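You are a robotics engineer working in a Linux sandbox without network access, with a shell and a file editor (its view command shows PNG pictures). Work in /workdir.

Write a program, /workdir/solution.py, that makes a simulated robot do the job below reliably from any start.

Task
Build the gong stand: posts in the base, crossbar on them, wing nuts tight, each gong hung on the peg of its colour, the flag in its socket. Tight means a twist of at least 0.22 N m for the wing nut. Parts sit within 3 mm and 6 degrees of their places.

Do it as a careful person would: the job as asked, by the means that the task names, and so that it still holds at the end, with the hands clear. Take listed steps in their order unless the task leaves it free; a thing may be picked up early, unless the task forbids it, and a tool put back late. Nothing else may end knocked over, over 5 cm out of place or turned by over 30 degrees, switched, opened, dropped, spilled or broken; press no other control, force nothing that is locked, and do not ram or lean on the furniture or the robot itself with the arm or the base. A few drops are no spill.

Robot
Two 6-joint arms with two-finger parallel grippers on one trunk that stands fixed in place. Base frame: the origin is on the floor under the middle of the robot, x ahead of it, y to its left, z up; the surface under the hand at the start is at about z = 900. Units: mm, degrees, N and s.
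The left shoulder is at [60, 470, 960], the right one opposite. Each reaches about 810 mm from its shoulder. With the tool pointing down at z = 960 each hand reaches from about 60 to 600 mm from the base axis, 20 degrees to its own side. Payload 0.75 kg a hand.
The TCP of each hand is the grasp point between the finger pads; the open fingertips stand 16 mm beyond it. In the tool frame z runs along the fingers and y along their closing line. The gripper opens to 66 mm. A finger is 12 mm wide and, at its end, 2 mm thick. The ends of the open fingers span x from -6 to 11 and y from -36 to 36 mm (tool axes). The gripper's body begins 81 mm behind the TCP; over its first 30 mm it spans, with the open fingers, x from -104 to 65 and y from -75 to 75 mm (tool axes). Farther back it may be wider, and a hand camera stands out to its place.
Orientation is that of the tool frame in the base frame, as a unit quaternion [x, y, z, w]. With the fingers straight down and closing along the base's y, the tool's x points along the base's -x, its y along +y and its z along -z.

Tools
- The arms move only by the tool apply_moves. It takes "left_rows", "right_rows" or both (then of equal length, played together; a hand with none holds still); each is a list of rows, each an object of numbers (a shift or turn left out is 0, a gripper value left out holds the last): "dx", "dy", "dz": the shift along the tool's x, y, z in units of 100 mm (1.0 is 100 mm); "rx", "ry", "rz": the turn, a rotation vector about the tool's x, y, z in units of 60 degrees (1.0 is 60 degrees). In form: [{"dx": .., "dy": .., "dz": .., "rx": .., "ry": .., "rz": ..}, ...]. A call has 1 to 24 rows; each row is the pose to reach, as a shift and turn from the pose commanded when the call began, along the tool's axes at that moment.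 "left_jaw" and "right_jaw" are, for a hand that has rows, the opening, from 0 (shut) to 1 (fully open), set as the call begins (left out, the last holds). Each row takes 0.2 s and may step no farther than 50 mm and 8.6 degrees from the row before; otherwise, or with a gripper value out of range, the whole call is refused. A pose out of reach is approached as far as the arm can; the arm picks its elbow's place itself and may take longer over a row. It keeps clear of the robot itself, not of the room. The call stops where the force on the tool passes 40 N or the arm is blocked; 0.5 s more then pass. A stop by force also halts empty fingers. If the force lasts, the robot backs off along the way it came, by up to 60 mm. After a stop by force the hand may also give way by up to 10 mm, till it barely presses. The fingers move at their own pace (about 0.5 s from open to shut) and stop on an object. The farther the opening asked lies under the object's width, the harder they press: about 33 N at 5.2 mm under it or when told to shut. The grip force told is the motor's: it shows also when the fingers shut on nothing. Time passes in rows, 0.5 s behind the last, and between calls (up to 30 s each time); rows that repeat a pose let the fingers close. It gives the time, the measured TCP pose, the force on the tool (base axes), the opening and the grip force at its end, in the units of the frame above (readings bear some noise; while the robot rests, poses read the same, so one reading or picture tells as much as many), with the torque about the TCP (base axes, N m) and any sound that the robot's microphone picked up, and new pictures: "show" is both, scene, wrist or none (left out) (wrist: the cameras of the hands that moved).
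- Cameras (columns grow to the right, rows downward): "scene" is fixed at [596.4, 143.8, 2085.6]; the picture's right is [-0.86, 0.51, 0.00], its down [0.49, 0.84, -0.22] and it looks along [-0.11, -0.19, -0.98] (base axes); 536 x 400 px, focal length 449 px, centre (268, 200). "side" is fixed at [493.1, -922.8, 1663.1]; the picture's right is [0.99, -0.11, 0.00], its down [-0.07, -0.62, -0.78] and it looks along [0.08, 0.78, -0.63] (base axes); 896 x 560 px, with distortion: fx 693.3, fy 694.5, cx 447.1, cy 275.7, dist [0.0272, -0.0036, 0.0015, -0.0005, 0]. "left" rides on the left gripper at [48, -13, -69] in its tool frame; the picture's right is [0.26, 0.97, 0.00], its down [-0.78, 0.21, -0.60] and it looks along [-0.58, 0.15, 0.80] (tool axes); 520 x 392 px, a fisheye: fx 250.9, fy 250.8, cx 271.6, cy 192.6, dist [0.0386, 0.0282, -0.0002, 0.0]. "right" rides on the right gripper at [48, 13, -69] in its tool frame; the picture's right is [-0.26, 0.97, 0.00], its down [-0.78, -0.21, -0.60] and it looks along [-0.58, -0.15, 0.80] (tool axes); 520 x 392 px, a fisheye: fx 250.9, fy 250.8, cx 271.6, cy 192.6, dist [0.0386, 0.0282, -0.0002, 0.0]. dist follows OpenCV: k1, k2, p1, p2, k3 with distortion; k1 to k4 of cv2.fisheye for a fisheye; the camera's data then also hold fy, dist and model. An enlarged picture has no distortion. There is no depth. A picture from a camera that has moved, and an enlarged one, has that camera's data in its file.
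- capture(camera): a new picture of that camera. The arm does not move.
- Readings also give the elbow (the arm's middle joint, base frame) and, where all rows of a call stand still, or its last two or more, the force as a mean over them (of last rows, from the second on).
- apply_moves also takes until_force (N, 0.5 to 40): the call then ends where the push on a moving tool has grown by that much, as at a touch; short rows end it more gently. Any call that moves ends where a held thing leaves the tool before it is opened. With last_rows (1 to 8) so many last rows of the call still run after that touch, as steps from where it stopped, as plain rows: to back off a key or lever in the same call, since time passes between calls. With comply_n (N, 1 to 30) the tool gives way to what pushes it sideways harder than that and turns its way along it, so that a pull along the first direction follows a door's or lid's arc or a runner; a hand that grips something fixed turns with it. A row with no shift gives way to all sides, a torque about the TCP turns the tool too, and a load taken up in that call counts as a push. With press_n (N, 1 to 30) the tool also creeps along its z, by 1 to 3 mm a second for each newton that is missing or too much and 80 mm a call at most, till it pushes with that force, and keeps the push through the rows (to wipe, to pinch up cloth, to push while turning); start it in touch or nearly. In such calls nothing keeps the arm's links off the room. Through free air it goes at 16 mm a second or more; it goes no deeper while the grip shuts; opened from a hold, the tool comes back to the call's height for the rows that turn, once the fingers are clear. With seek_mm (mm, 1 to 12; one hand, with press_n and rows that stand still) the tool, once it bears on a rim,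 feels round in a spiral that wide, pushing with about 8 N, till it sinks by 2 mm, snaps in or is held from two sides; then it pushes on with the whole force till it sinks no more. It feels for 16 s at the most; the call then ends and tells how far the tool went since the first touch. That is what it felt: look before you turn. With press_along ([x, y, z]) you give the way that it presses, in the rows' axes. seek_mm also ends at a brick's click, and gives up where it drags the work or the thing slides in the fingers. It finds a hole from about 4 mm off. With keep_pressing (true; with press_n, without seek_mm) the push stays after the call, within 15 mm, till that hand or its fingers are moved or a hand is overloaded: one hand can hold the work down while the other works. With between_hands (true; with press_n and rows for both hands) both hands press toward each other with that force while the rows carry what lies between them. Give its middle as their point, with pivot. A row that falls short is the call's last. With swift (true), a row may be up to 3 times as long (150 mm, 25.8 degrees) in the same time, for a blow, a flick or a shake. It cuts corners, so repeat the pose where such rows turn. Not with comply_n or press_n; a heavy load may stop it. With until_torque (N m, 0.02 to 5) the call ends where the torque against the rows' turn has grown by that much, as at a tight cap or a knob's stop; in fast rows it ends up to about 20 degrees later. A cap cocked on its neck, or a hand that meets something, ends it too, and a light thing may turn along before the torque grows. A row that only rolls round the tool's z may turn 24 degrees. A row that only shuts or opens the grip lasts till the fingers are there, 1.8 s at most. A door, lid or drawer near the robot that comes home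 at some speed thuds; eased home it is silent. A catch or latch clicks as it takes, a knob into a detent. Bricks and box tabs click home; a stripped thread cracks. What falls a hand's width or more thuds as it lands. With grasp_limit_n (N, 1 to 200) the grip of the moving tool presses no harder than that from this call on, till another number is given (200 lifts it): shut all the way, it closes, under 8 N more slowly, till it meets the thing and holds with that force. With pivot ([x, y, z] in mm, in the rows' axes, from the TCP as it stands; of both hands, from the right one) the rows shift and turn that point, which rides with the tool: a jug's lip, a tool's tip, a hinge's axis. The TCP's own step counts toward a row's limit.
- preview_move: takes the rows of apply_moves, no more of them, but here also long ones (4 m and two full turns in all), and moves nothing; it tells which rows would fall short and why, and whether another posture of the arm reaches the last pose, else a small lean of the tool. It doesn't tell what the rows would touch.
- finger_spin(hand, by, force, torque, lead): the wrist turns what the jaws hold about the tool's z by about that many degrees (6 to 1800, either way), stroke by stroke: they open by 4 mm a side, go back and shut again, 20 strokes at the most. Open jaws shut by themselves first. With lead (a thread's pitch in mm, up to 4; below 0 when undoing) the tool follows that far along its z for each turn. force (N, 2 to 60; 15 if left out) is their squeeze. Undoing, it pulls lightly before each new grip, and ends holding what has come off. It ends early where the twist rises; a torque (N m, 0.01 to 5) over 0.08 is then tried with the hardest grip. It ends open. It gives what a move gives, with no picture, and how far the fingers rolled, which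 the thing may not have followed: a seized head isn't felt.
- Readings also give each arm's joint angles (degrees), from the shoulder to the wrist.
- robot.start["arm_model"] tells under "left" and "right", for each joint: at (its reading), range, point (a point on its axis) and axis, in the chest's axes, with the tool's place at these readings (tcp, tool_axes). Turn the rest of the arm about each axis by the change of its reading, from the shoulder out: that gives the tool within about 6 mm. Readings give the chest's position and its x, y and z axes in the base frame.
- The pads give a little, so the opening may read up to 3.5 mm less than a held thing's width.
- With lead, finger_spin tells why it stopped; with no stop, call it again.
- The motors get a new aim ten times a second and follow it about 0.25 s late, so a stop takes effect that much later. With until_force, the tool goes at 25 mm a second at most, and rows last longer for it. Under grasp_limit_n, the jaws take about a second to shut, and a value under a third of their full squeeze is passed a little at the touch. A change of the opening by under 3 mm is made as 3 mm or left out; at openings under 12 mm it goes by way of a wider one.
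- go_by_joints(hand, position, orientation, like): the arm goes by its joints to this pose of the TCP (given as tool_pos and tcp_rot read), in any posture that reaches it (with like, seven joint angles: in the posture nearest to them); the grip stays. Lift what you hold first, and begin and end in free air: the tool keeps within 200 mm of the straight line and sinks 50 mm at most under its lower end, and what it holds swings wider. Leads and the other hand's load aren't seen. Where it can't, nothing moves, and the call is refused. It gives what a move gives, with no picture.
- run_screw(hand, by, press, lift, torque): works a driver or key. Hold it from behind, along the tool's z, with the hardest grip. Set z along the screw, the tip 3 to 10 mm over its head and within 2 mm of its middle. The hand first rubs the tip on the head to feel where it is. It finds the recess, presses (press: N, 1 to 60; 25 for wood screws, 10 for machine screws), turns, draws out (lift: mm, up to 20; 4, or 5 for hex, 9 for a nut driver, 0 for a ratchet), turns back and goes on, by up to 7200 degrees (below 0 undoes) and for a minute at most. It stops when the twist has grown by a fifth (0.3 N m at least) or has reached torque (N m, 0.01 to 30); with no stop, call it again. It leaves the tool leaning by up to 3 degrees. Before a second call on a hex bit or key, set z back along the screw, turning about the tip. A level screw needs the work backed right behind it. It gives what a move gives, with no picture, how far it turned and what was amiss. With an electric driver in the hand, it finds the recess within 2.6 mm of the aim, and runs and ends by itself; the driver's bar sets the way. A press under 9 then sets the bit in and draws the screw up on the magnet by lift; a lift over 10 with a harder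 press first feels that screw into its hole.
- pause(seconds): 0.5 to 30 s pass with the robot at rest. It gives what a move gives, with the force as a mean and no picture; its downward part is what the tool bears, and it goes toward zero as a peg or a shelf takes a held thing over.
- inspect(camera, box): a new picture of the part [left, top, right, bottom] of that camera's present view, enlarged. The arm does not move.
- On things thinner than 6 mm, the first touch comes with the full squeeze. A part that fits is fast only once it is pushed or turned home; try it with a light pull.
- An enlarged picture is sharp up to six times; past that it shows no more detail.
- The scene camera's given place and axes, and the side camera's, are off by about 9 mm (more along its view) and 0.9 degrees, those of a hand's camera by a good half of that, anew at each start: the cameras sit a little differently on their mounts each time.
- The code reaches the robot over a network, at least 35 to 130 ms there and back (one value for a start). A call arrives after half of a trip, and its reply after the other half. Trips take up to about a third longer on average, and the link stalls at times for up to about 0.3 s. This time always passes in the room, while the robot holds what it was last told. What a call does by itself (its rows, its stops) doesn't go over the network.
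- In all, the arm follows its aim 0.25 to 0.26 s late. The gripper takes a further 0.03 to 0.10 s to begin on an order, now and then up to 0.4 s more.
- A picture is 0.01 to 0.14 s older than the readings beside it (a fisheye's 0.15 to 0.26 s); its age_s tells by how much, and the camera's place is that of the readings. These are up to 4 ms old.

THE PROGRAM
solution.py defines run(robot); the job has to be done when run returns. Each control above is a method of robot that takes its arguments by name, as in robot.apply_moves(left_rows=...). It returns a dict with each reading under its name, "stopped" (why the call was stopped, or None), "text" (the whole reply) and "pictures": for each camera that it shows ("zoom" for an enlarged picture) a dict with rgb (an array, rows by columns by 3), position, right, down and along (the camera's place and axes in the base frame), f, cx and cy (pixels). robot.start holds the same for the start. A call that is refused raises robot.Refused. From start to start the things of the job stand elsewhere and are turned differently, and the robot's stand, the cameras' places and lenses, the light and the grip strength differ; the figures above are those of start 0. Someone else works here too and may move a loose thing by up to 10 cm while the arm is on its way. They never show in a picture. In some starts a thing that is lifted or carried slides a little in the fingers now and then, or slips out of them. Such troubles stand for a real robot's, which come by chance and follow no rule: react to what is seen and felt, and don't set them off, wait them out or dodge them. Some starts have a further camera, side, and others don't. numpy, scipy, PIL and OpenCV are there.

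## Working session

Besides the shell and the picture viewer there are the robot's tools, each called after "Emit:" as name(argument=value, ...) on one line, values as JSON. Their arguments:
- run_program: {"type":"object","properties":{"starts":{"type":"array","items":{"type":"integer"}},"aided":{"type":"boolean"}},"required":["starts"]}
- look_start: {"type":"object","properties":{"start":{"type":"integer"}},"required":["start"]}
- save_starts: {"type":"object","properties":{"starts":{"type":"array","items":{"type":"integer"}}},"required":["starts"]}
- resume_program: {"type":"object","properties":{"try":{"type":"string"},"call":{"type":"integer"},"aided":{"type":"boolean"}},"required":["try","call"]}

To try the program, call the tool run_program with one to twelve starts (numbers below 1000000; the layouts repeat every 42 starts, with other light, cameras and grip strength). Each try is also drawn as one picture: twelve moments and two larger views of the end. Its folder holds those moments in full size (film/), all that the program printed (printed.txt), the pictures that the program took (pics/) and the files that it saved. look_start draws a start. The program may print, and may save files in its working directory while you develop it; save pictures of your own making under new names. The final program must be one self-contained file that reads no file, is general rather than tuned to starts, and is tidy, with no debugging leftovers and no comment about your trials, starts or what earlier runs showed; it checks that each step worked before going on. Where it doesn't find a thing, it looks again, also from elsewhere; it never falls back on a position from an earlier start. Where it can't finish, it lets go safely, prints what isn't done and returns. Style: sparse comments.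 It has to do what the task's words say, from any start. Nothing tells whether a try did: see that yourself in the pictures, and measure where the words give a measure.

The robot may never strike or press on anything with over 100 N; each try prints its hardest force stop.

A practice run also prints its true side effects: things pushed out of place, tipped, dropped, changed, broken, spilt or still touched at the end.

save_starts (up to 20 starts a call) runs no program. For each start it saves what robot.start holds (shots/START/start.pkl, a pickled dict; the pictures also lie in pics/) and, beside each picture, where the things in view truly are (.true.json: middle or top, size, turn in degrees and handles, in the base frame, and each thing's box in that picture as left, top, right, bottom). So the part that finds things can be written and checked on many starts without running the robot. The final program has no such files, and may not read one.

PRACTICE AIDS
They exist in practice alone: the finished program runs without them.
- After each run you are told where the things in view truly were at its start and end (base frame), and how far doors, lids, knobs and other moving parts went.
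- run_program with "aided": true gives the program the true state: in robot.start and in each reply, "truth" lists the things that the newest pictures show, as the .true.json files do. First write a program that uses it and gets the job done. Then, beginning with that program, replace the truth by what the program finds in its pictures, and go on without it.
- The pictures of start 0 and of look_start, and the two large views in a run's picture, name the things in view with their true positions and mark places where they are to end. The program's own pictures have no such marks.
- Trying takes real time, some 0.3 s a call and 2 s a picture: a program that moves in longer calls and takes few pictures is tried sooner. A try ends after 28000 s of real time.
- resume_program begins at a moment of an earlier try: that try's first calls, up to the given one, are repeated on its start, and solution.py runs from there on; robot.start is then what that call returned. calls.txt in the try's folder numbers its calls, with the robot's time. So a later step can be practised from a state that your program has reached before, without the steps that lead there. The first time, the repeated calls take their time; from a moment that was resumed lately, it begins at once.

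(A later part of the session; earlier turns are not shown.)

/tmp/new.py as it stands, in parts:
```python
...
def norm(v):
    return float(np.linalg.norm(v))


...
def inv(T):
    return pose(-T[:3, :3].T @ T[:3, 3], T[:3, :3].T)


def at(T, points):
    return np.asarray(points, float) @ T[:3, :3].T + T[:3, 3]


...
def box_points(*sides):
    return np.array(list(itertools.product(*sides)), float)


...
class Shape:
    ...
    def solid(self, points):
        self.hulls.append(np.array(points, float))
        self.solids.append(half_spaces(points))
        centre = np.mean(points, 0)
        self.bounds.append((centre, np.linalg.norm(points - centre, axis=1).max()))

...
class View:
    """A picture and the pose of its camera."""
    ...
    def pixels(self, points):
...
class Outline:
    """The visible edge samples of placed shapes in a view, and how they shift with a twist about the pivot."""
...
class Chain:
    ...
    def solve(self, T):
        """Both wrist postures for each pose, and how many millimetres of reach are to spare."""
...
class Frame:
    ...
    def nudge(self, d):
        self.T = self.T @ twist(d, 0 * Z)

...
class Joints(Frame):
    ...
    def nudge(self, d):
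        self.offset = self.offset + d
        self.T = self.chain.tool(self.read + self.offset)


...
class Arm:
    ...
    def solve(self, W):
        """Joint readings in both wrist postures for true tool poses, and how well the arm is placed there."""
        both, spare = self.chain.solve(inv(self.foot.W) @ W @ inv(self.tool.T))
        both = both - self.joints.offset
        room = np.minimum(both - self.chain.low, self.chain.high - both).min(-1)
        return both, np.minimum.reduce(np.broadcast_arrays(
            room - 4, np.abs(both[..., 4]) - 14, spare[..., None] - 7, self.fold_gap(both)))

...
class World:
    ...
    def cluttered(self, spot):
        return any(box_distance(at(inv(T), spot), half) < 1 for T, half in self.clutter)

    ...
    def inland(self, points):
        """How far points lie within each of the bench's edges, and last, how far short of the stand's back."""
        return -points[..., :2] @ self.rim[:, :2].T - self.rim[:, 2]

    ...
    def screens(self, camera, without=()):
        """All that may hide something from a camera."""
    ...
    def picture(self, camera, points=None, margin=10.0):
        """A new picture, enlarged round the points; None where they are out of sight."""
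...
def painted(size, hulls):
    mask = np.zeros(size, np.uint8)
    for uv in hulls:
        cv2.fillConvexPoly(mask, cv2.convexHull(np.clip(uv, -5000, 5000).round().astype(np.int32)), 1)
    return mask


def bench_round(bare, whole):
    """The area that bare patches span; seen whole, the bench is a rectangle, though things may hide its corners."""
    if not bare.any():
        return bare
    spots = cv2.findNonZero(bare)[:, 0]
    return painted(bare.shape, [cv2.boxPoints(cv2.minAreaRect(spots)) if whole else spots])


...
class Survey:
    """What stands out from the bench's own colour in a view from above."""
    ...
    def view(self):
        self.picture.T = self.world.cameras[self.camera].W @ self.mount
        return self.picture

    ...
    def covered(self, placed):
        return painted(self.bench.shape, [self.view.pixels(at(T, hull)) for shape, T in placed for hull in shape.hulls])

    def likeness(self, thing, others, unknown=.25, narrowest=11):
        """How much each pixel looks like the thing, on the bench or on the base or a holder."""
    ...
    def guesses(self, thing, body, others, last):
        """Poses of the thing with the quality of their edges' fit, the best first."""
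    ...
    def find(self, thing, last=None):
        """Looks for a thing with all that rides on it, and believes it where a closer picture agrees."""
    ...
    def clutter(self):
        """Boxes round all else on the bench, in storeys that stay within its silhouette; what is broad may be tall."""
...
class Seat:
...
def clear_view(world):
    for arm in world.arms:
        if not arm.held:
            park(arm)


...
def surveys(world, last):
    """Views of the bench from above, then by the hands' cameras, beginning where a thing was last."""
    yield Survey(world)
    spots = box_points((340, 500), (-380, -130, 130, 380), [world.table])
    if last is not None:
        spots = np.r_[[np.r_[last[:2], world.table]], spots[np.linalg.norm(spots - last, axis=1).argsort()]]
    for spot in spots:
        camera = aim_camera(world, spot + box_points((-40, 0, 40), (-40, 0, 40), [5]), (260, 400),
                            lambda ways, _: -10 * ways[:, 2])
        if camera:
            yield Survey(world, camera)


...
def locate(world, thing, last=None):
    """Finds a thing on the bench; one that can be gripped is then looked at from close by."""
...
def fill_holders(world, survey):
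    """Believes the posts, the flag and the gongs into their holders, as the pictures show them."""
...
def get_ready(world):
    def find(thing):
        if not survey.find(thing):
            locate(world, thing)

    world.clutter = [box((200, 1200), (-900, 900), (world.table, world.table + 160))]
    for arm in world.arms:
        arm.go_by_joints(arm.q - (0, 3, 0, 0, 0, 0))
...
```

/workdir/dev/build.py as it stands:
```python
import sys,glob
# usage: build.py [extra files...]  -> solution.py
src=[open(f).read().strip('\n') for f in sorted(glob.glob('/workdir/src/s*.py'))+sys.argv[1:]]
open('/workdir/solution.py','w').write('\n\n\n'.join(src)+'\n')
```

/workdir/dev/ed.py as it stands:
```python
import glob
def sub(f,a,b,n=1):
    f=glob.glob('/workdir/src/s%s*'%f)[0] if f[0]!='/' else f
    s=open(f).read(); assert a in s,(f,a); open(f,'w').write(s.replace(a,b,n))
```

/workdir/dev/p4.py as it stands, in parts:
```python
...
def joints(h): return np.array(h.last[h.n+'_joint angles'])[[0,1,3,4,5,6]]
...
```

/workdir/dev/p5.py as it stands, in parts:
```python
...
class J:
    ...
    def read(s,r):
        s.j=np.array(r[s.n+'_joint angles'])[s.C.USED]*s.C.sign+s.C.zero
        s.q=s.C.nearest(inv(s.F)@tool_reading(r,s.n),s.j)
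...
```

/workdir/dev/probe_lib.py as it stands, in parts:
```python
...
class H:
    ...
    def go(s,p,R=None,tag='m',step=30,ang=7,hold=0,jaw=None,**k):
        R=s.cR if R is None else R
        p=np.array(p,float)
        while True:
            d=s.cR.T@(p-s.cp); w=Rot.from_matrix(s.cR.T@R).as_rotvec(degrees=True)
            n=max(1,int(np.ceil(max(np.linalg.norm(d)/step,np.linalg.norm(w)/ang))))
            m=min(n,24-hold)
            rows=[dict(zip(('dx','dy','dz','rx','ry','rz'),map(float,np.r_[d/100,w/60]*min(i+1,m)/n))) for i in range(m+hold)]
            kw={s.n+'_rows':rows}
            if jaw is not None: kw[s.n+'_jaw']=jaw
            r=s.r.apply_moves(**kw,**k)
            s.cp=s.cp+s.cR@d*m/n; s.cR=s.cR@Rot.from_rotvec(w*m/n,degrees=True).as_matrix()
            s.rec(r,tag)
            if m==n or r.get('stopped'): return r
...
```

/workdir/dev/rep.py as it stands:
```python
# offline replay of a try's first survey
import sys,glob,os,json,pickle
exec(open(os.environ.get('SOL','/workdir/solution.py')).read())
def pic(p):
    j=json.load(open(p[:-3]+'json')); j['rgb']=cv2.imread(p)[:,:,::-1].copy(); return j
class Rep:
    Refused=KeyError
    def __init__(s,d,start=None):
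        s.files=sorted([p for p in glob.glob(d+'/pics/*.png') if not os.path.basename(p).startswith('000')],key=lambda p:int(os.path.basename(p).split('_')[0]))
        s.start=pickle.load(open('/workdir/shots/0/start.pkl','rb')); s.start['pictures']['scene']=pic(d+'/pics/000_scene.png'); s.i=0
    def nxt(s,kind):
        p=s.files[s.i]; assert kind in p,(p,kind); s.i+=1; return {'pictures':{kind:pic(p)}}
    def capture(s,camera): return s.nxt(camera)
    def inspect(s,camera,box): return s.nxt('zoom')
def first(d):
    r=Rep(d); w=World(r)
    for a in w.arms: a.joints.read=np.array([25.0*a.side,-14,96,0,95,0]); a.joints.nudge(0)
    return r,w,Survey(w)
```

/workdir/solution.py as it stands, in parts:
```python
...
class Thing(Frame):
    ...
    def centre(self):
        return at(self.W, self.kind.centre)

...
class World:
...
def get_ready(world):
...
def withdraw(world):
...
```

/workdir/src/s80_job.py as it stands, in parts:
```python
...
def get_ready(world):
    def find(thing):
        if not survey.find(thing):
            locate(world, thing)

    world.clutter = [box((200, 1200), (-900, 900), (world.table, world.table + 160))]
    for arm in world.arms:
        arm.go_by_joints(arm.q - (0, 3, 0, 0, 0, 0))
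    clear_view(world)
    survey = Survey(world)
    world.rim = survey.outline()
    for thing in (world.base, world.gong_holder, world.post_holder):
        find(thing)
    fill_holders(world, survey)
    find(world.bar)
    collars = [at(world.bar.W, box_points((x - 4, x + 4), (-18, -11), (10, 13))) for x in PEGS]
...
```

```bash
cd /workdir/dev; export OMP_NUM_THREADS=1 OPENBLAS_NUM_THREADS=1 PYTHONPATH=.:$PYTHONPATH
cat > r313.py <<'E'
exec(open('rep.py').read())
r,w,s=first('/workdir/runs/056_start313')
w.look=lambda *a,**k:[True]; w.picture=lambda *a,**k:s.view
ok=[s.find(t) for t in (w.base,w.gong_holder,w.post_holder)]
fill_holders(w,s); s.find(w.bar); w.clutter=s.clutter(); Ws=[]
for n in w.nuts:
    g=s.guesses(n,[(n.kind.shape,np.eye(4))],w.screens('scene'),None)
    print([(round(q,2),at(W,n.kind.centre).round()[:2].tolist(),w.cluttered(at(W,n.kind.centre))) for q,W in g[:7]]); s.find(n); Ws+=[W for q,W in g[:4]]
im=s.picture.rgb.astype(np.uint8)[:,:,::-1].copy(); cr=[]
for W in Ws:
    u,v=s.view.pixels(at(W,n.kind.centre)).round().astype(int); c=cv2.getRectSubPix(im,(80,80),(int(u),int(v))); c=cv2.resize(c,None,fx=2.2,fy=2.2)
    for p in Outline(s.view,[(n.kind.shape,W)],[],0*Z).uv: cv2.circle(c,tuple(((p-(u,v)+40)*2.2).round().astype(int).tolist()),0,(0,255,0))
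    cr.append(c)
cv2.imwrite(sys.argv[1],np.hstack(cr))
E
(SOL=/workdir/final_054.py python3 r313.py o1.png > a.txt & SOL=/tmp/new.py python3 r313.py o.png > b.txt; wait); cat a.txt; echo; cat b.txt
```

```text
[(np.float64(0.38), [405.0, -414.0], True), (np.float64(0.33), [618.0, 397.0], True), (np.float64(0.31), [619.0, 400.0], True), (np.float64(0.31), [405.0, -330.0], True), (np.float64(0.31), [407.0, -332.0], True), (np.float64(0.31), [659.0, 211.0], True), (np.float64(0.3), [789.0, -184.0], True)]
[(np.float64(0.33), [405.0, -330.0], True), (np.float64(0.33), [618.0, 397.0], True), (np.float64(0.31), [619.0, 400.0], True), (np.float64(0.31), [407.0, -332.0], True), (np.float64(0.3), [659.0, 211.0], True), (np.float64(0.3), [789.0, -184.0], True), (np.float64(0.26), [786.0, -183.0], True)]

[(np.float64(0.38), [405.0, -414.0], True), (np.float64(0.33), [618.0, 397.0], True), (np.float64(0.31), [619.0, 400.0], True), (np.float64(0.31), [405.0, -330.0], True), (np.float64(0.31), [407.0, -332.0], True), (np.float64(0.3), [789.0, -184.0], True), (np.float64(0.27), [403.0, -416.0], True)]
[(np.float64(0.33), [405.0, -330.0], True), (np.float64(0.33), [618.0, 397.0], True), (np.float64(0.32), [619.0, 399.0], True), (np.float64(0.31), [407.0, -332.0], True), (np.float64(0.3), [789.0, -184.0], True), (np.float64(0.26), [786.0, -183.0], True), (np.float64(0.21), [607.0, 269.0], True)]
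```

View /workdir/dev/o.png

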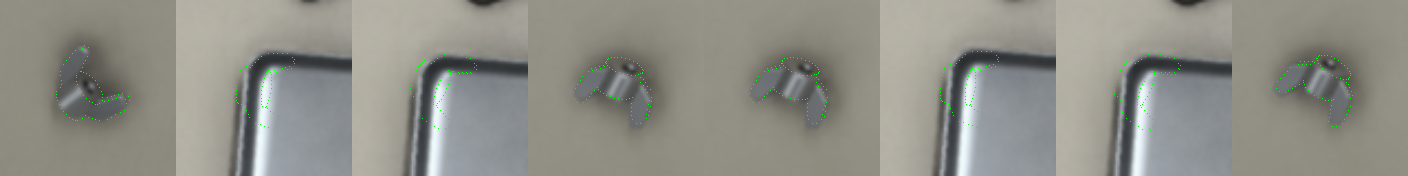

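```bash
cd /workdir; cat src/s20_view.py; awk '{print $1,$2,$4}' runs/056_start313/calls.txt | sed -n '55,100p' | tr '\n' ';' | sed 's/apply_moves/m/g; s/go_by_joints/J/g; s/inspect/i/g; s/capture/c/g' | fold -w 200
```

```text
# ---------------------------------------------------------------- pictures and fitting

class View:
    """A picture and the pose of its camera."""

    def __init__(self, picture, T=None):
        self.rgb = np.ascontiguousarray(picture["rgb"], np.uint8)
        self.height, self.width = self.rgb.shape[:2]
        self.focal = np.array([picture["f"], picture.get("fy", picture["f"])])
        self.centre = np.array([picture["cx"], picture["cy"]]) - .5
        self.dist = picture["dist"] if picture.get("model") == "fisheye" else None
        axes = np.c_[picture["right"], picture["down"], picture["along"]]
        self.told = pose(picture["position"], Rotation.from_matrix(axes).as_matrix())
        self.T = self.told if T is None else T
        self.image = cv2.GaussianBlur(self.rgb.astype(np.float32), (0, 0), .7)
        self.maps = {}

    def shrunk(self, k):
        if k <= 1:
            return self
        small = copy.copy(self)
        small.width, small.height, small.maps = self.width // k, self.height // k, {}
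        small.focal, small.centre = self.focal / k, (self.centre + .5) / k - .5
        whole = self.rgb[:small.height * k, :small.width * k].astype(np.float32)
        small.rgb = cv2.resize(whole, (small.width, small.height), interpolation=cv2.INTER_AREA)
        small.image = cv2.GaussianBlur(small.rgb, (0, 0), .6)
        return small

    def part(self, point, radius):
        """The picture of what lies within so many millimetres of a point."""
        middle, half, part = self.pixels(point), radius * self.scale(point), copy.copy(self)
        (u0, v0), (u1, v1) = np.clip([middle - half, middle + half], 0, (self.width, self.height)).astype(int)
        part.rgb, part.image, part.maps = self.rgb[v0:v1, u0:u1], self.image[v0:v1, u0:u1], {}
        part.width, part.height, part.centre = u1 - u0, v1 - v0, self.centre - (u0, v0)
        return part

    def scale(self, point):
        """Pixels to the millimetre there."""
        p = at(inv(self.T), point)
        return self.focal[0] / max(p[2] if self.dist is None else norm(p), 20)

    def pixels(self, points):
        p = at(inv(self.T), points)
        if self.dist is None:
            return p[..., :2] / np.maximum(p[..., 2:], 1e-3) * self.focal + self.centre
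        r = np.maximum(np.linalg.norm(p[..., :2], axis=-1, keepdims=True), 1e-9)
        t = np.arctan2(r, p[..., 2:])
        bent = t * (1 + sum(k * t ** (2 * i + 2) for i, k in enumerate(self.dist)))
        return p[..., :2] / r * bent * self.focal + self.centre

    def rays(self):
        """The way that each pixel looks, in a picture without distortion."""
        v, u = np.indices((self.height, self.width))
        return unit(np.dstack([(np.dstack([u, v]) - self.centre) / self.focal, np.ones(u.shape)])) @ self.T[:3, :3].T

    def inside(self, uv, margin=3):
        ok = (uv >= margin).all(-1) & (uv < (self.width - 1 - margin, self.height - 1 - margin)).all(-1)
        return ok if self.dist is None else ok & (np.linalg.norm((uv - self.centre) / self.focal, axis=-1) < 1.08)

    def sample(self, uv, image=None):
        grid = uv.reshape(len(uv), -1, 2).astype(np.float32)
        image = self.image if image is None else image
        out = cv2.remap(image, grid[..., 0], grid[..., 1], cv2.INTER_LINEAR, borderMode=cv2.BORDER_REPLICATE)
        return out.reshape(*uv.shape[:-1], -1)

    def edge_maps(self, slack):
        """Edge strength by direction (16 signed, then 8 unsigned), spread over slack pixels."""
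        if 0 not in self.maps:
            gx, gy = (cv2.Sobel(self.image, cv2.CV_32F, *d, scale=1 / 8) for d in ((1, 0), (0, 1)))
            level = cv2.blur(self.image.mean(2), (5, 5)) + 40
            whole = np.sqrt((gx ** 2 + gy ** 2).mean(2)) + 1e-3
            power = (whole / level) ** 2
            power = power / (power + .03 ** 2)
            maps = self.maps[0] = np.zeros((24, self.height, self.width), np.uint8)
            for k in range(8):
                along = cv2.addWeighted(gx, np.cos(k * np.pi / 8), gy, np.sin(k * np.pi / 8), 0)
                maps[16 + k] = 255 * power * ((along ** 2).mean(2) / whole ** 2) ** 4
                maps[k] = maps[16 + k] * (along.mean(2) > 0)
                maps[8 + k] = maps[16 + k] - maps[k]
        if slack not in self.maps:
            disc = cv2.getStructuringElement(cv2.MORPH_ELLIPSE, (slack // 2 * 2 + 1,) * 2)
            self.maps[slack] = np.array([cv2.GaussianBlur(cv2.dilate(m, disc), (0, 0), slack * .6)
                                         for m in self.maps[0]])
        return self.maps[slack]


class Outline:
    """The visible edge samples of placed shapes in a view, and how they shift with a twist about the pivot."""

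    def __init__(self, view, placed, others, pivot):
        eye, rows = view.T[:3, 3], []
        for shape, T in placed:
            r = shape.seen_from(at(inv(T), eye))
            rows.append(np.c_[at(T, r[:, :3]), r[:, 3:6] @ T[:3, :3].T, r[:, 6:]])
        self.keep = np.zeros(sum(map(len, rows)), bool)
        rows = np.vstack(rows)
        index = np.flatnonzero(view.inside(view.pixels(rows[:, :3])) & ((rows[:, :3] - eye) @ view.T[:3, 2] > 10))
        for shapes, grow in ((placed, -.35), (others, .3)):
            for shape, T in shapes:
                index = index[~shape.hides(at(inv(T), eye), at(inv(T), rows[index, :3]), grow)]
        self.keep[index] = True
        rows = rows[index]
        self.view, self.points, self.sign = view, rows[:, :3], rows[:, 7]
        self.uv = view.pixels(self.points)
        slide = np.stack([view.pixels(self.points + .05 * a) - self.uv for a in (X, Y, Z)], -1) / .05
        tangent = np.einsum("nij,nj->ni", slide, rows[:, 3:6])
        self.normal = unit(tangent)[:, ::-1] * (-1, 1)
        self.weight = np.minimum(np.linalg.norm(tangent, axis=1) * rows[:, 6] / 4, 1)
        arm = np.radians(self.points - pivot)
        self.jac = np.concatenate([slide, np.cross(arm[:, None], slide)], 2)

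    def scores(self, twists, slack):
        maps = self.view.edge_maps(slack)
        pick = np.arange(0, len(self.uv), len(self.uv) // 350 + 1)
        towards = self.normal[pick] * np.where(self.sign[pick] < 0, -1, 1)[:, None]
        way = np.round(np.arctan2(towards[:, 1], towards[:, 0]) * 8 / np.pi).astype(int) % 16
        way = np.where(self.sign[pick] == 0, 16 + way % 8, way)
        u, v = ((self.uv[pick, k] + .5).astype(np.float32) + (twists @ self.jac[pick, k].T).astype(np.float32)
                for k in (0, 1))
        u, v = np.clip(u, 0, self.view.width - 1).astype(int), np.clip(v, 0, self.view.height - 1).astype(int)
        return maps[way, v, u] @ self.weight[pick] / self.weight[pick].sum() / 255

    def match(self, reach):
        """Per sample, the offset along its normal to the most likely edge, and that edge's strength."""
        steps = np.arange(-np.ceil(reach) - 2, np.ceil(reach) + 2.1, .5)
        line = self.uv[:, None] + steps[None, :, None] * self.normal[:, None]
        side = self.normal[:, None, ::-1] * (1, -1)
        lanes = np.array([self.view.sample(line + k * side) for k in (-1, 0, 1)])
        values, askew = lanes.mean(0), ((lanes[2] - lanes[0])[:, 2:-2] ** 2).mean(2)
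        rise = values[:, 2:] - values[:, :-2]
        power = np.sqrt((rise ** 2).mean(2))
        contrast = (power / (values[:, 1:-1].mean(2) + 40))[:, 1:-1]
        right = (rise.mean(2) * self.sign[:, None] >= 0)[:, 1:-1]
        before, here, after = power[:, :-2], power[:, 1:-1], power[:, 2:]
        offset = steps[2:-2] + .25 * (before - after) / np.minimum(before - 2 * here + after, -1e-6)
        peak = (here >= before) & (here > after) & right
        strength = np.where(peak, contrast ** 2 / (contrast ** 2 + .025 ** 2)
                            / (1 + (askew / (here ** 2 + .1)) ** 2), 0)
        offset = np.where(peak, offset, 0)
        best = (strength * (contrast + .1) * np.exp(-.5 * (offset / (.6 * reach)) ** 2)).argmax(1)
        rows = np.arange(len(best))
        return offset[rows, best], strength[rows, best]


class Fit:
    """Moves placed shapes as one body, within a prior spread, till their edges lie on those in the view."""

    def __init__(self, view, placed, cov, pivot, others=()):
        self.placed, self.others, self.pivot = placed, others, pivot
        self.root = np.linalg.cholesky(cov + 1e-6 * np.eye(6))
        self.prior = np.linalg.inv(self.root @ self.root.T)
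        self.d, self.quality, self.support, self.info = np.zeros(6), 0.0, 0.0, np.zeros((6, 6))
        line = self.outline(view, self.d)
        if len(line.uv) < 8:
            return
        doubt = np.sqrt(((line.jac @ self.root) ** 2).sum((1, 2)).mean())
        shrink = int(np.clip(min(doubt / 7, np.ptp(line.uv, axis=0).max() / 45), 1, 4))
        small = view.shrunk(shrink)
        starts = [self.d] + (self.search(small) if doubt > 1.5 else [])
        best = max((self.refine(small, d) for d in starts), key=lambda result: result[0])
        if shrink > 1:
            best = self.refine(view, best[1])
        _, self.d, self.quality, self.support, self.info = best

    def outline(self, view, d):
        move = twist(d, self.pivot)
        return Outline(view, [(shape, move @ T) for shape, T in self.placed], self.others, self.pivot + d[:3])

    def search(self, view):
        line = self.outline(view, np.zeros(6))
        if len(line.uv) < 8:
            return []
        shift = line.jac @ self.root
        gains, axes = np.linalg.eigh(np.einsum("nij,nik->jk", shift, shift) / len(shift))
        gains = np.sqrt(np.maximum(gains, 1e-9))
        slack = next((s for s in (1, 2, 4) if np.prod(np.maximum(3 * gains / s, 1)) < 3000), 8)
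        trials = np.r_[np.zeros((1, 6)), RNG.normal(size=(4000, 6))]
        while True:
            scores = line.scores(trials @ self.root.T, slack) - .004 * (trials ** 2).sum(1)
            order, best = np.argsort(-scores), []
            while len(order) and len(best) < (12 if slack > 1 else 3):
                best.append(trials[order[0]])
                order = order[np.linalg.norm((trials[order] - best[-1]) @ axes * gains, axis=1) > 1.5 * slack]
            if slack == 1:
                return [self.root @ b for b in best]
            jitter = RNG.normal(size=(len(best), 200, 6)) * np.minimum(.7 * slack / gains, .7)
            trials = np.r_[best, (np.array(best)[:, None] + jitter @ axes.T).reshape(-1, 6)]
            slack //= 2

    def refine(self, view, d):
        for reach in (4, 3, 2.5, 2):
            line = self.outline(view, d)
            if len(line.uv) < 8:
                return -1.0, d, 0.0, 0.0, np.zeros((6, 6))
            offset, strength = line.match(reach)
            jac, step = np.einsum("ni,nij->nj", line.normal, line.jac), np.zeros(6)
            for _ in range(4):
                trust = line.weight * strength / (1 + ((offset - jac @ step) / (.4 * reach)) ** 2) ** 2
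                info = (jac.T * trust) @ jac
                step = np.linalg.solve(info + self.prior, (jac.T * trust) @ offset - self.prior @ d)
            d = untwist(twist(step, self.pivot + d[:3]) @ twist(d, self.pivot), self.pivot)
        slack = max(.9, .25 * view.scale(self.pivot))
        support = float((line.weight * strength) @ np.exp(-.5 * ((offset - jac @ step) / slack) ** 2))
        quality = support / line.weight.sum()
        return quality - .004 * d @ self.prior @ d, d, quality, support, info

    def measurement(self, view):
        """Rows and values of unit noise; edges err together, so only a few count as independent."""
        gain = min(10 / max(self.support, 1), .5) / (.3 + .2 * view.scale(self.pivot)) ** 2
        sizes, axes = np.linalg.eigh(self.info)
        sizes, axes = sizes[sizes > 1e-6], axes[:, sizes > 1e-6]
        return (axes * np.sqrt(gain * sizes)).T, axes.T @ (self.info + self.prior) @ self.d * np.sqrt(gain / sizes)
55 121.2 m;56 122.6 J;57 126.0 m;58 126.2 c;59 130.0 m;60 131.4 J;61 135.9 m;62 136.0 c;63 143.8 m;64 145.2 J;65 150.7 m;66 154.1 m;67 159.9 i;68 165.8 i;69 169.3 m;70 175.2 m;71 179.4 m;72 179.6 i;73
 180.9 m;74 181.9 m;75 182.1 i;76 183.9 m;77 185.5 m;78 187.6 m;79 187.7 i;80 194.9 m;81 198.7 m;82 198.8 i;83 204.4 m;84 204.6 i;85 204.7 i;86 206.5 m;87 207.6 m;88 207.7 i;89 207.8 i;90 209.2 m;91 2
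10.4 m;92 211.5 m;93 212.5 m;94 213.5 m;95 215.0 m;96 215.1 i;97 215.4 i;98 217.1 m;99 217.2 i;100 217.5 i;
```

```bash
cd /workdir/dev; export OMP_NUM_THREADS=1 OPENBLAS_NUM_THREADS=1 PYTHONPATH=.:$PYTHONPATH
cat > r308b.py <<'E'
exec(open('rep.py').read())
r,w,s=first('/workdir/runs/056_start308')
hands=[i for i,p in enumerate(r.files) if ('right' in p or 'left' in p)][12:]
ims=[]
for i in hands:
    cam='right' if 'right' in r.files[i] else 'left'; arm=getattr(w,cam)
    told=View(pic(r.files[i])).told
    W=told@inv(arm.camera.T); both,m=arm.solve(W); arm.joints.read=both[m.argmax()]; arm.joints.nudge(0)
    r.i=i; h=Survey(w,cam); n=w.nuts[0]
    g=h.guesses(n,[(n.kind.shape,np.eye(4))],w.screens(cam),None)
    print(cam,told[:3,3].round(),[(round(float(q),2),at(W,n.kind.centre).round()[:2].tolist()) for q,W in g[:5]])
    im=h.picture.rgb.astype(np.uint8)[:,:,::-1].copy()
    cv2.drawContours(im,cv2.findContours(h.bench,cv2.RETR_EXTERNAL,cv2.CHAIN_APPROX_SIMPLE)[0],-1,(0,0,255),3)
    cv2.polylines(im,[cv2.boxPoints(cv2.minAreaRect(cv2.findNonZero(h.bench))).round().astype(np.int32)],True,(0,255,0),3)
    ims.append(cv2.resize(im,None,fx=.26,fy=.26,interpolation=cv2.INTER_AREA))
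    arm.joints.read=np.array([25.0*arm.side,-14,96,0,95,0]); arm.joints.nudge(0)
cv2.imwrite('o.png',np.hstack(ims))
E
SOL=/tmp/new.py timeout 300 python3 r308b.py
```

```text
right [ 310. -390. 1187.] []
right [ 318. -169. 1208.] []
left [ 317.  196. 1215.] [(0.3, [601.0, 142.0]), (0.28, [441.0, 26.0]), (0.28, [600.0, 143.0]), (0.27, [441.0, 26.0]), (0.2, [540.0, 219.0])]
left [ 348.  349. 1183.] []
right [ 496. -377. 1188.] []
right [ 435. -175. 1255.] []
left [ 479.  176. 1190.] [(0.38, [435.0, 26.0]), (0.38, [435.0, 26.0]), (0.35, [435.0, 26.0]), (0.22, [567.0, 220.0]), (0.21, [567.0, 220.0])]
left [ 494.  370. 1244.] [(0.21, [456.0, 176.0]), (0.15, [458.0, 177.0]), (0.15, [458.0, 177.0]), (0.12, [441.0, 245.0]), (0.11, [541.0, 235.0])]
```

View /workdir/dev/o.png

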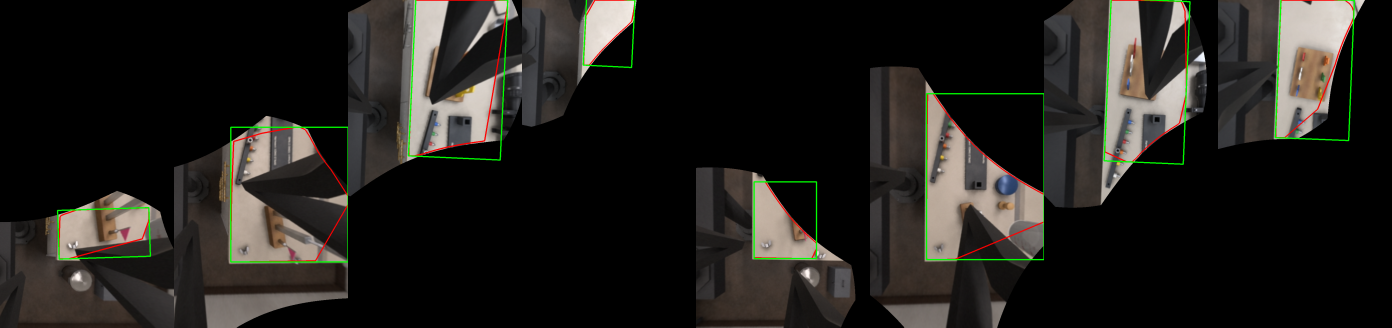

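```bash
cd /workdir/dev; export OMP_NUM_THREADS=1 OPENBLAS_NUM_THREADS=1 PYTHONPATH=.:$PYTHONPATH
cat > r308c.py <<'E'
exec(open('rep.py').read())
r,w,s=first('/workdir/runs/056_start308')
hands=[i for i,p in enumerate(r.files) if ('right' in p or 'left' in p)][12:]
ims=[];ls=[]
for i in hands:
    cam='right' if 'right' in r.files[i] else 'left'; arm=getattr(w,cam)
    told=View(pic(r.files[i])).told
    W=told@inv(arm.camera.T); both,m=arm.solve(W); arm.joints.read=both[m.argmax()]; arm.joints.nudge(0)
    r.i=i; h=Survey(w,cam); n=w.nuts[0]
    like=h.likeness(n,w.screens(cam))
    print(cam,[round(float((h.covered([x])&h.bench).sum()/h.bench.sum()),2) for x in w.screens(cam)])
    ims.append(cv2.resize(h.picture.rgb.astype(np.uint8)[:,:,::-1],None,fx=.26,fy=.26,interpolation=cv2.INTER_AREA))
    ls.append(cv2.resize(np.dstack(3*[(like*255).astype(np.uint8)]),None,fx=.26,fy=.26,interpolation=cv2.INTER_AREA))
    arm.joints.read=np.array([25.0*arm.side,-14,96,0,95,0]); arm.joints.nudge(0)
cv2.imwrite('o.png',np.vstack([np.hstack(ims),np.hstack(ls)]))
E
SOL=/tmp/new.py timeout 300 python3 r308c.py; grep -n "^HAND\b" -A10 ../src/s25_space.py; grep -n "def fingers_at" -B14 -A5 ../src/*.py | cut -d- -f3- | head -40
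```

```text
right [0.0, 0.0, 0.0, 0.0, 0.0, 0.03, 1.0]
right [0.0, 0.0, 0.0, 0.0, 0.0, 0.42, 1.0]
left [0.51, 0.0, 0.0, 0.0, 0.0, 0.0, 0.0]
left [0.0, 0.0, 0.0, 0.0, 0.0, 0.0, 0.0]
right [0.0, 0.0, 0.0, 0.0, 0.0, 0.0, 1.0]
right [0.0, 0.0, 0.0, 0.0, 0.0, 0.11, 1.0]
left [0.39, 0.0, 0.0, 0.0, 0.0, 0.0, 0.0]
left [0.02, 0.0, 0.48, 0.0, 0.0, 0.0, 0.0]
62:HAND = [box((-30, 32), (-76, 76), (-100, -80)), box((-26, 26), (-28, 28), (-225, -100)),
63-        box((-23, 23), (-22, 22), (-14, 14), pose((-81, 0, -111), rot(Y, 25))),
64-        box((-62, -26), (-16, 16), (-140, -108)), box((32, 68), (-26, 26), (-94, -60))]
65-FOREARM = [box((-45, 45), (-45, 45), (-40, 310))]
66-FOREARM_CLOUD = Cloud(np.outer(np.arange(-20, 311, 22), Z), 48)
67-# Rows of z, least and most x, inner and outer y of a finger
68-FINGER = np.array([(16, -.3, 9.4, 0, 2.6), (-25, -14.8, 17.8, 3.8, 20), (-43, -21, 31, 5, 30),
69-                   (-60, -27, 35, 6, 33), (-80, -27, 35, 7, 33)])
70-FINGER_LEVELS = np.array([16, 12.5, 9, 5, 1, -4, -10, -17, -25, -34, -43, -52, -61, -70, -80])
71-
72-
    s, flip = Shape(), np.array([1, side, 1])
    s.edge(flip * (9.4, 0, 16), flip * (-.3, 0, 16), -side * Y, Z, -1, .7)
    s.edge(flip * (-.3, 0, 16), flip * (-22.9, 6.1, -48), -side * Y, -X, -1, 1)
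    s.edge(flip * (9.4, 2.6, 16), flip * (17.8, 19.85, -25), flip * (1, -.5, 0), flip * (0, 1, .5), -1, 1)
    s.solid(flip * [(9.4, 0, 16), (-.3, 0, 16), (9.4, 2.6, 16), (-.3, 2.6, 16), (21, 26, -40), (21, 5, -40),
                    (-27, 7, -60), (-27, 33, -60)])
    s.solid(flip * [(21, 5, -37), (21, 28, -37), (31, 5, -43), (31, 30, -43), (35, 6, -58), (35, 33, -58),
                    (-27, 7, -60), (-27, 33, -60), (-27, 7, -81), (-27, 33, -81), (35, 7, -81), (35, 33, -81)])
    return s


FINGERS = {side: finger_shape(side) for side in (-1, 1)}


../src/s15_parts.py:99:def fingers_at(T, width):
    return [(shape, T @ pose((0, side * width / 2, 0))) for side, shape in FINGERS.items()]
```

```bash
cd /workdir/dev; export OMP_NUM_THREADS=1 OPENBLAS_NUM_THREADS=1 PYTHONPATH=.:$PYTHONPATH
python3 - <<'E'
from ed import sub
sub('55','''        return painted(self.bench.shape, [self.view.pixels(at(T, hull)) for shape, T in placed for hull in shape.hulls])
''','''        view = self.view
        hulls = [part_below(at(T, hull), view.T[2, 3] - 12) for shape, T in placed for hull in shape.hulls]
        return painted(self.bench.shape, [view.pixels(hull) for hull in hulls if len(hull)])
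''')
sub('55','''def bench_round(''','''def part_below(hull, level):
    """Points that span what lies below a level of a convex solid."""
    low, high = hull[hull[:, 2] < level], hull[hull[:, 2] >= level, None]
    cuts = low + (high - low) * (level - low[:, 2:]) / (high - low)[..., 2:]
    return np.r_[low, cuts.reshape(-1, 3)]


def bench_round(''')
sub('80','''    spots = box_points((340, 500), (-380, -130, 130, 380), [world.table])
    if last is not None:
        spots = np.r_[[np.r_[last[:2], world.table]], spots[np.linalg.norm(spots - last, axis=1).argsort()]]
''','''    spots = box_points((300, 450, 600), (-470, -320, -110, 110, 320), [world.table])
    spots = spots[world.inland(spots).min(1) > -40]
    if last is None:
        spots = np.r_[spots, spots]
    else:
        spots = np.r_[[np.r_[last[:2], world.table]], spots[np.linalg.norm(spots - last, axis=1).argsort()]]
''')
sub('80','''            locate(world, thing)

    world.clutter''','''            locate(world, thing)
            clear_view(world)

    world.clutter''')
E
grep -n "def box_points" -A3 ../src/s00_geom.py; grep -n "def half_spaces" -A4 ../src/*.py; python3 build.py; python3 lint.py | head -4; cp ../solution.py /tmp/new.py; SOL=/tmp/new.py timeout 300 python3 r308c.py; SOL=/tmp/new.py timeout 300 python3 r308b.py; cat m2.py; sed -n '90,200p' h.py
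```

```text
124:def box_points(*sides):
125-    return np.array(list(itertools.product(*sides)), float)
126-
127-
../src/s00_geom.py:128:def half_spaces(points):
../src/s00_geom.py-129-    return np.unique(ConvexHull(points).equations.round(4), axis=0)
../src/s00_geom.py-130-
../src/s00_geom.py-131-
unused []
undefined set()
lines 3063 long []
over120 0
right [0.0, 0.0, 0.0, 0.0, 0.0, 0.03, 0.0]
right [0.0, 0.0, 0.0, 0.0, 0.0, 0.41, 0.0]
left [0.51, 0.0, 0.0, 0.0, 0.0, 0.0, 0.0]
left [0.0, 0.0, 0.0, 0.0, 0.0, 0.0, 0.0]
right [0.0, 0.0, 0.0, 0.0, 0.0, 0.0, 0.0]
right [0.0, 0.0, 0.0, 0.0, 0.0, 0.11, 0.0]
left [0.39, 0.0, 0.0, 0.0, 0.0, 0.0, 0.0]
left [0.02, 0.0, 0.0, 0.0, 0.0, 0.0, 0.0]
right [ 310. -390. 1187.] [(0.57, [428.0, -345.0]), (0.29, [428.0, -345.0]), (0.12, [430.0, -343.0])]
right [ 318. -169. 1208.] [(0.4, [417.0, -357.0]), (0.33, [419.0, -360.0]), (0.26, [709.0, -341.0]), (0.26, [709.0, -341.0]), (0.22, [559.0, -327.0])]
left [ 317.  196. 1215.] [(0.29, [601.0, 142.0]), (0.28, [600.0, 143.0]), (0.27, [441.0, 26.0]), (0.27, [441.0, 26.0]), (0.2, [540.0, 219.0])]
left [ 348.  349. 1183.] []
right [ 496. -377. 1188.] [(0.44, [424.0, -341.0]), (0.3, [423.0, -341.0]), (0.21, [559.0, -303.0]), (0.19, [518.0, -262.0]), (0.18, [518.0, -262.0])]
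right [ 435. -175. 1255.] [(0.18, [416.0, -349.0]), (0.13, [498.0, -200.0]), (0.13, [652.0, -194.0]), (0.12, [521.0, 45.0]), (0.12, [581.0, -114.0])]
left [ 479.  176. 1190.] [(0.38, [435.0, 26.0]), (0.38, [435.0, 26.0]), (0.35, [435.0, 26.0]), (0.23, [567.0, 220.0]), (0.21, [567.0, 220.0])]
left [ 494.  370. 1244.] [(0.21, [456.0, 176.0]), (0.14, [458.0, 177.0]), (0.14, [459.0, 177.0]), (0.12, [541.0, 235.0]), (0.12, [441.0, 245.0])]
_att2=attempt
def attempt(w,step,trouble,afresh):
    k=[s for st in STAGES for s in st].index(step)
    if k>4 or isinstance(trouble,Trouble) and 'nowhere' in str(trouble): raise SystemExit
    return _att2(w,step,trouble,afresh)
_run=run
@guarded
def run(robot):
    try: _run(robot)
    except SystemExit: pass
    summary()
    r=_send(self,aims,jaw,**how)
    open('moves.txt','a').write(' '.join(map(str,[NCALL[0],self.side,*self.aim.round(3),*self.q.round(3),*self.wrench,*self.way.round(2),*self.bias.round(3),self.width]))+'\n')
    return r
Arm.send=_send2

def _report(self,t):
    tb=traceback.extract_tb(t.__traceback__); log('TROUBLE',type(t).__name__,t,'<'.join(f.name for f in tb[:0:-1] if f.name!='g'), '' if isinstance(t,Trouble) else 'BUG '+''.join(traceback.format_tb(t.__traceback__)[-3:]))
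def _wrap(name,owner=None):
    f=getattr(owner,name) if owner else globals()[name]
    def g(*a,**k):
        t=time.time(); r=f(*a,**k)
        if name=='plan': log('plan %.1fs'%(time.time()-t),a[1].name,*[(h.arm.name,round(float(h.cost),1),h.grip.T[:3,2].round(1),h.grip.T[:3,3].round()) for h in r or ()])
        elif owner is Seat: log('seat',name,a[1:] if name=='hover' else '',a[0].misses().ravel().round(1),a[0].arm.wrench[:3],'doubt %.1f'%max(a[0].doubts(),key=COST)[0])
        elif name=='pull_tight': log(name,*r,a[0].width,a[0].wrench)
        elif name=='close_on': log('closed',a[0].name,a[1].name,a[0].width,a[2].width)
        else: log(name,'%.1fs'%(time.time()-t),*[getattr(x,'name','') for x in a],r,*[x.centre.round() for x in a if isinstance(x,Thing)])
        return r
    setattr(owner,name,g) if owner else globals().__setitem__(name,g)
for _n in ('plan','close_on','pass_to','put_down','shed','pull_tight','refind','draw_near','make_room','locate','calibrate','second_look','is_at','look_over'): _wrap(_n)
_rake=rake
def rake(w,t):
    log('RAKE',t.name,t.centre.round()); return _rake(w,t)
for _n in ('hover','touched','release','watch','probe'): _wrap(_n,Seat)

_tv=top_view
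def top_view(w,c):
    v=_tv(w,c); cv2.imwrite('top%04d.jpg'%NCALL[0],v.rgb[:,:,::-1]); pickle.dump(dict(rgb=v.rgb,f=v.focal[0],position=v.T[:3,3],cx=v.centre[0]+.5,cy=v.centre[1]+.5,right=X,down=-Y,along=-Z),open('top%04d.pkl'%NCALL[0],'wb')); return v

_attempt=attempt; STAGES=[]; NATT=[0]; CKTAG=['']
def attempt(w,step,trouble,afresh):
    k=[s for st in STAGES for s in st].index(step) if STAGES else -1
    if trouble is None and w.robot: checkpoint(w,CKTAG[0]+str(k),ORDER)
    log('STEP',k,step.name)
    try: return _attempt(w,step,trouble,afresh)
    except Exception as t: _report(w,t); raise
_stages=stages_of; ORDER=[]
def stages_of(w):
    st=_stages(w)
    if not ORDER: ORDER[:]=[w.things.index(s.thing) for s in st[2]]
    elif ORDER!=[w.things.index(s.thing) for s in st[2]]:
        n=[w.things[i] for i in ORDER]; P=functools.partial
        st[2]=[s._replace(thing=a,do=P(start_nut,w,a,p)) for s,a,p in zip(st[2],n,w.posts)]; st[3]=[s._replace(thing=a,do=P(tighten,w,a,p)) for s,a,p in zip(st[3],n,w.posts)]
    STAGES[:]=st
    log(*[(th.name,th.centre[:2].round().tolist()) for th in w.things],w.pegs); return st
DROPPED=collections.Counter(); DROPS={}; DR=np.random.default_rng(); _send3=Arm.send; DROPAT=[None]
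def _send4(self,aims,jaw=None,**how):
    key=self.held and self.held.name.split()[-1]
    if key and DROPS.get(key,0)>DROPPED[id(self.held)] and jaw is None and not self.world.other(self).held and len(aims)>4 and DR.random()<(.55 if len(aims)>11 else .22):
        DROPPED[id(self.held)]+=1; n=DR.integers(1,len(aims)); _send3(self,aims[:n],**how); log('FORCED DROP',self.held.name,self.held.centre.round())
        held,self.held=self.held,None; _send3(self,[self.aim]*3,self.width+5); _send3(self,[self.aim]*3,0); self.held=held; aims=[self.aim]
    return _send3(self,aims,jaw,**how)
Arm.send=_send4
_find=Survey.find
def _find2(s,thing,last=None):
    t=time.time(); r=_find(s,thing,last); log('find',s.camera,thing.name,r,thing.centre.round(),thing.W[2,:3].round(1),'%.0fs'%(time.time()-t)); return r
Survey.find=_find2
def summary(): print('troubles',list(collections.Counter(l.split('TROUBLE ')[1][:44] for l in LOGF if 'TROUBLE' in l).items())[:6],'sim',SIMT[0])

_bp=best_pose; WORLD=[None]
def best_pose(clues,table):
    t=time.time(); q,W=_bp(clues,table); ims=[]
    for c in clues:
        v=c.whole; k=300/max(v.width,v.height); im=cv2.resize(v.rgb,None,fx=k,fy=k,interpolation=cv2.INTER_CUBIC)[:,:,::-1].copy()
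        for p in Outline(v,[(c.kind.shape,W)],c.screens,c.spot).uv: cv2.circle(im,tuple(int(x*16) for x in (p+.5)*k),10,(0,255,0),-1,cv2.LINE_AA,4)
        ims.append(cv2.copyMakeBorder(im[:300,:300],0,300-min(len(im),300),0,300-min(im.shape[1],300),0))
    im=np.hstack(ims); cv2.putText(im,'%.2f'%q,(4,20),0,.6,(0,255,255),2); cv2.imwrite('h%04d.jpg'%NCALL[0],im)
    if WORLD[0]:
        w=WORLD[0]; ids={id(t.kind.shape):i for i,t in enumerate(w.things)}; ids.update({id(FINGERS[1]):'f1',id(FINGERS[-1]):'f-1',id(HAND_SHAPE):'h',id(FOREARM_SHAPE):'a',id(OWN_HAND_SHAPE):'o'})
        pickle.dump([dict(rgb=c.whole.rgb.copy(),T=c.whole.T,focal=c.whole.focal,centre=c.whole.centre,spot=c.spot,kind=ids[id(c.kind.shape)],screens=[(ids[id(a)],b) for a,b in c.screens],q=q,W=W) for c in clues],open('h%04d.pkl'%NCALL[0],'wb'))
    log('HUNT %.2f %.0fs'%(q,time.time()-t),clues[0].spot.round(),at(W,clues[0].kind.centre).round(),W[2,:3].round(1)); return q,W
_spots=Survey.clues
def _spots2(s,thing,last,tried):
    r=_spots(s,thing,last,tried); WORLD[0]=s.world; log('spots',s.camera,thing.name,last.round(),[x.spot.round().tolist() for x in r[:4]]); return r
Survey.clues=_spots2
```

```bash
cd /workdir/dev; export OMP_NUM_THREADS=1 OPENBLAS_NUM_THREADS=1 PYTHONPATH=.:$PYTHONPATH
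python3 - <<'E'
from ed import sub
sub('80','spots = spots[world.inland(spots).min(1) > -40]','spots = spots[world.inland(spots)[:, :-1].min(1) > -30]')
E
cat > m4.py <<'E'
_f3=Survey.find
def _find3(s,thing,last=None):
    return False if s.camera=='scene' and thing.kind.rolls else _f3(s,thing,last)
Survey.find=_find3
_c3=Survey.clues
Survey.clues=lambda s,*a: [] if s.camera=='scene' else _c3(s,*a)[0:]
@guarded
def run(robot):
    w=World(robot)
    try:
        get_ready(w); print('nuts',[n.centre.round().tolist() for n in w.nuts],'t',SIMT[0])
        n=w.nuts[0]; last=n.centre+(-40,50,0); w.first=None
        locate(w,n,last); print('again',n.centre.round().tolist(),'t',SIMT[0])
    except Trouble as t: print('trouble',t,[(n.found,n.centre.round().tolist()) for n in w.nuts])
    withdraw(w)
E
python3 build.py h.py m4.py; cp -r ../src ../src_bak_057
```

```text
(no output)
```

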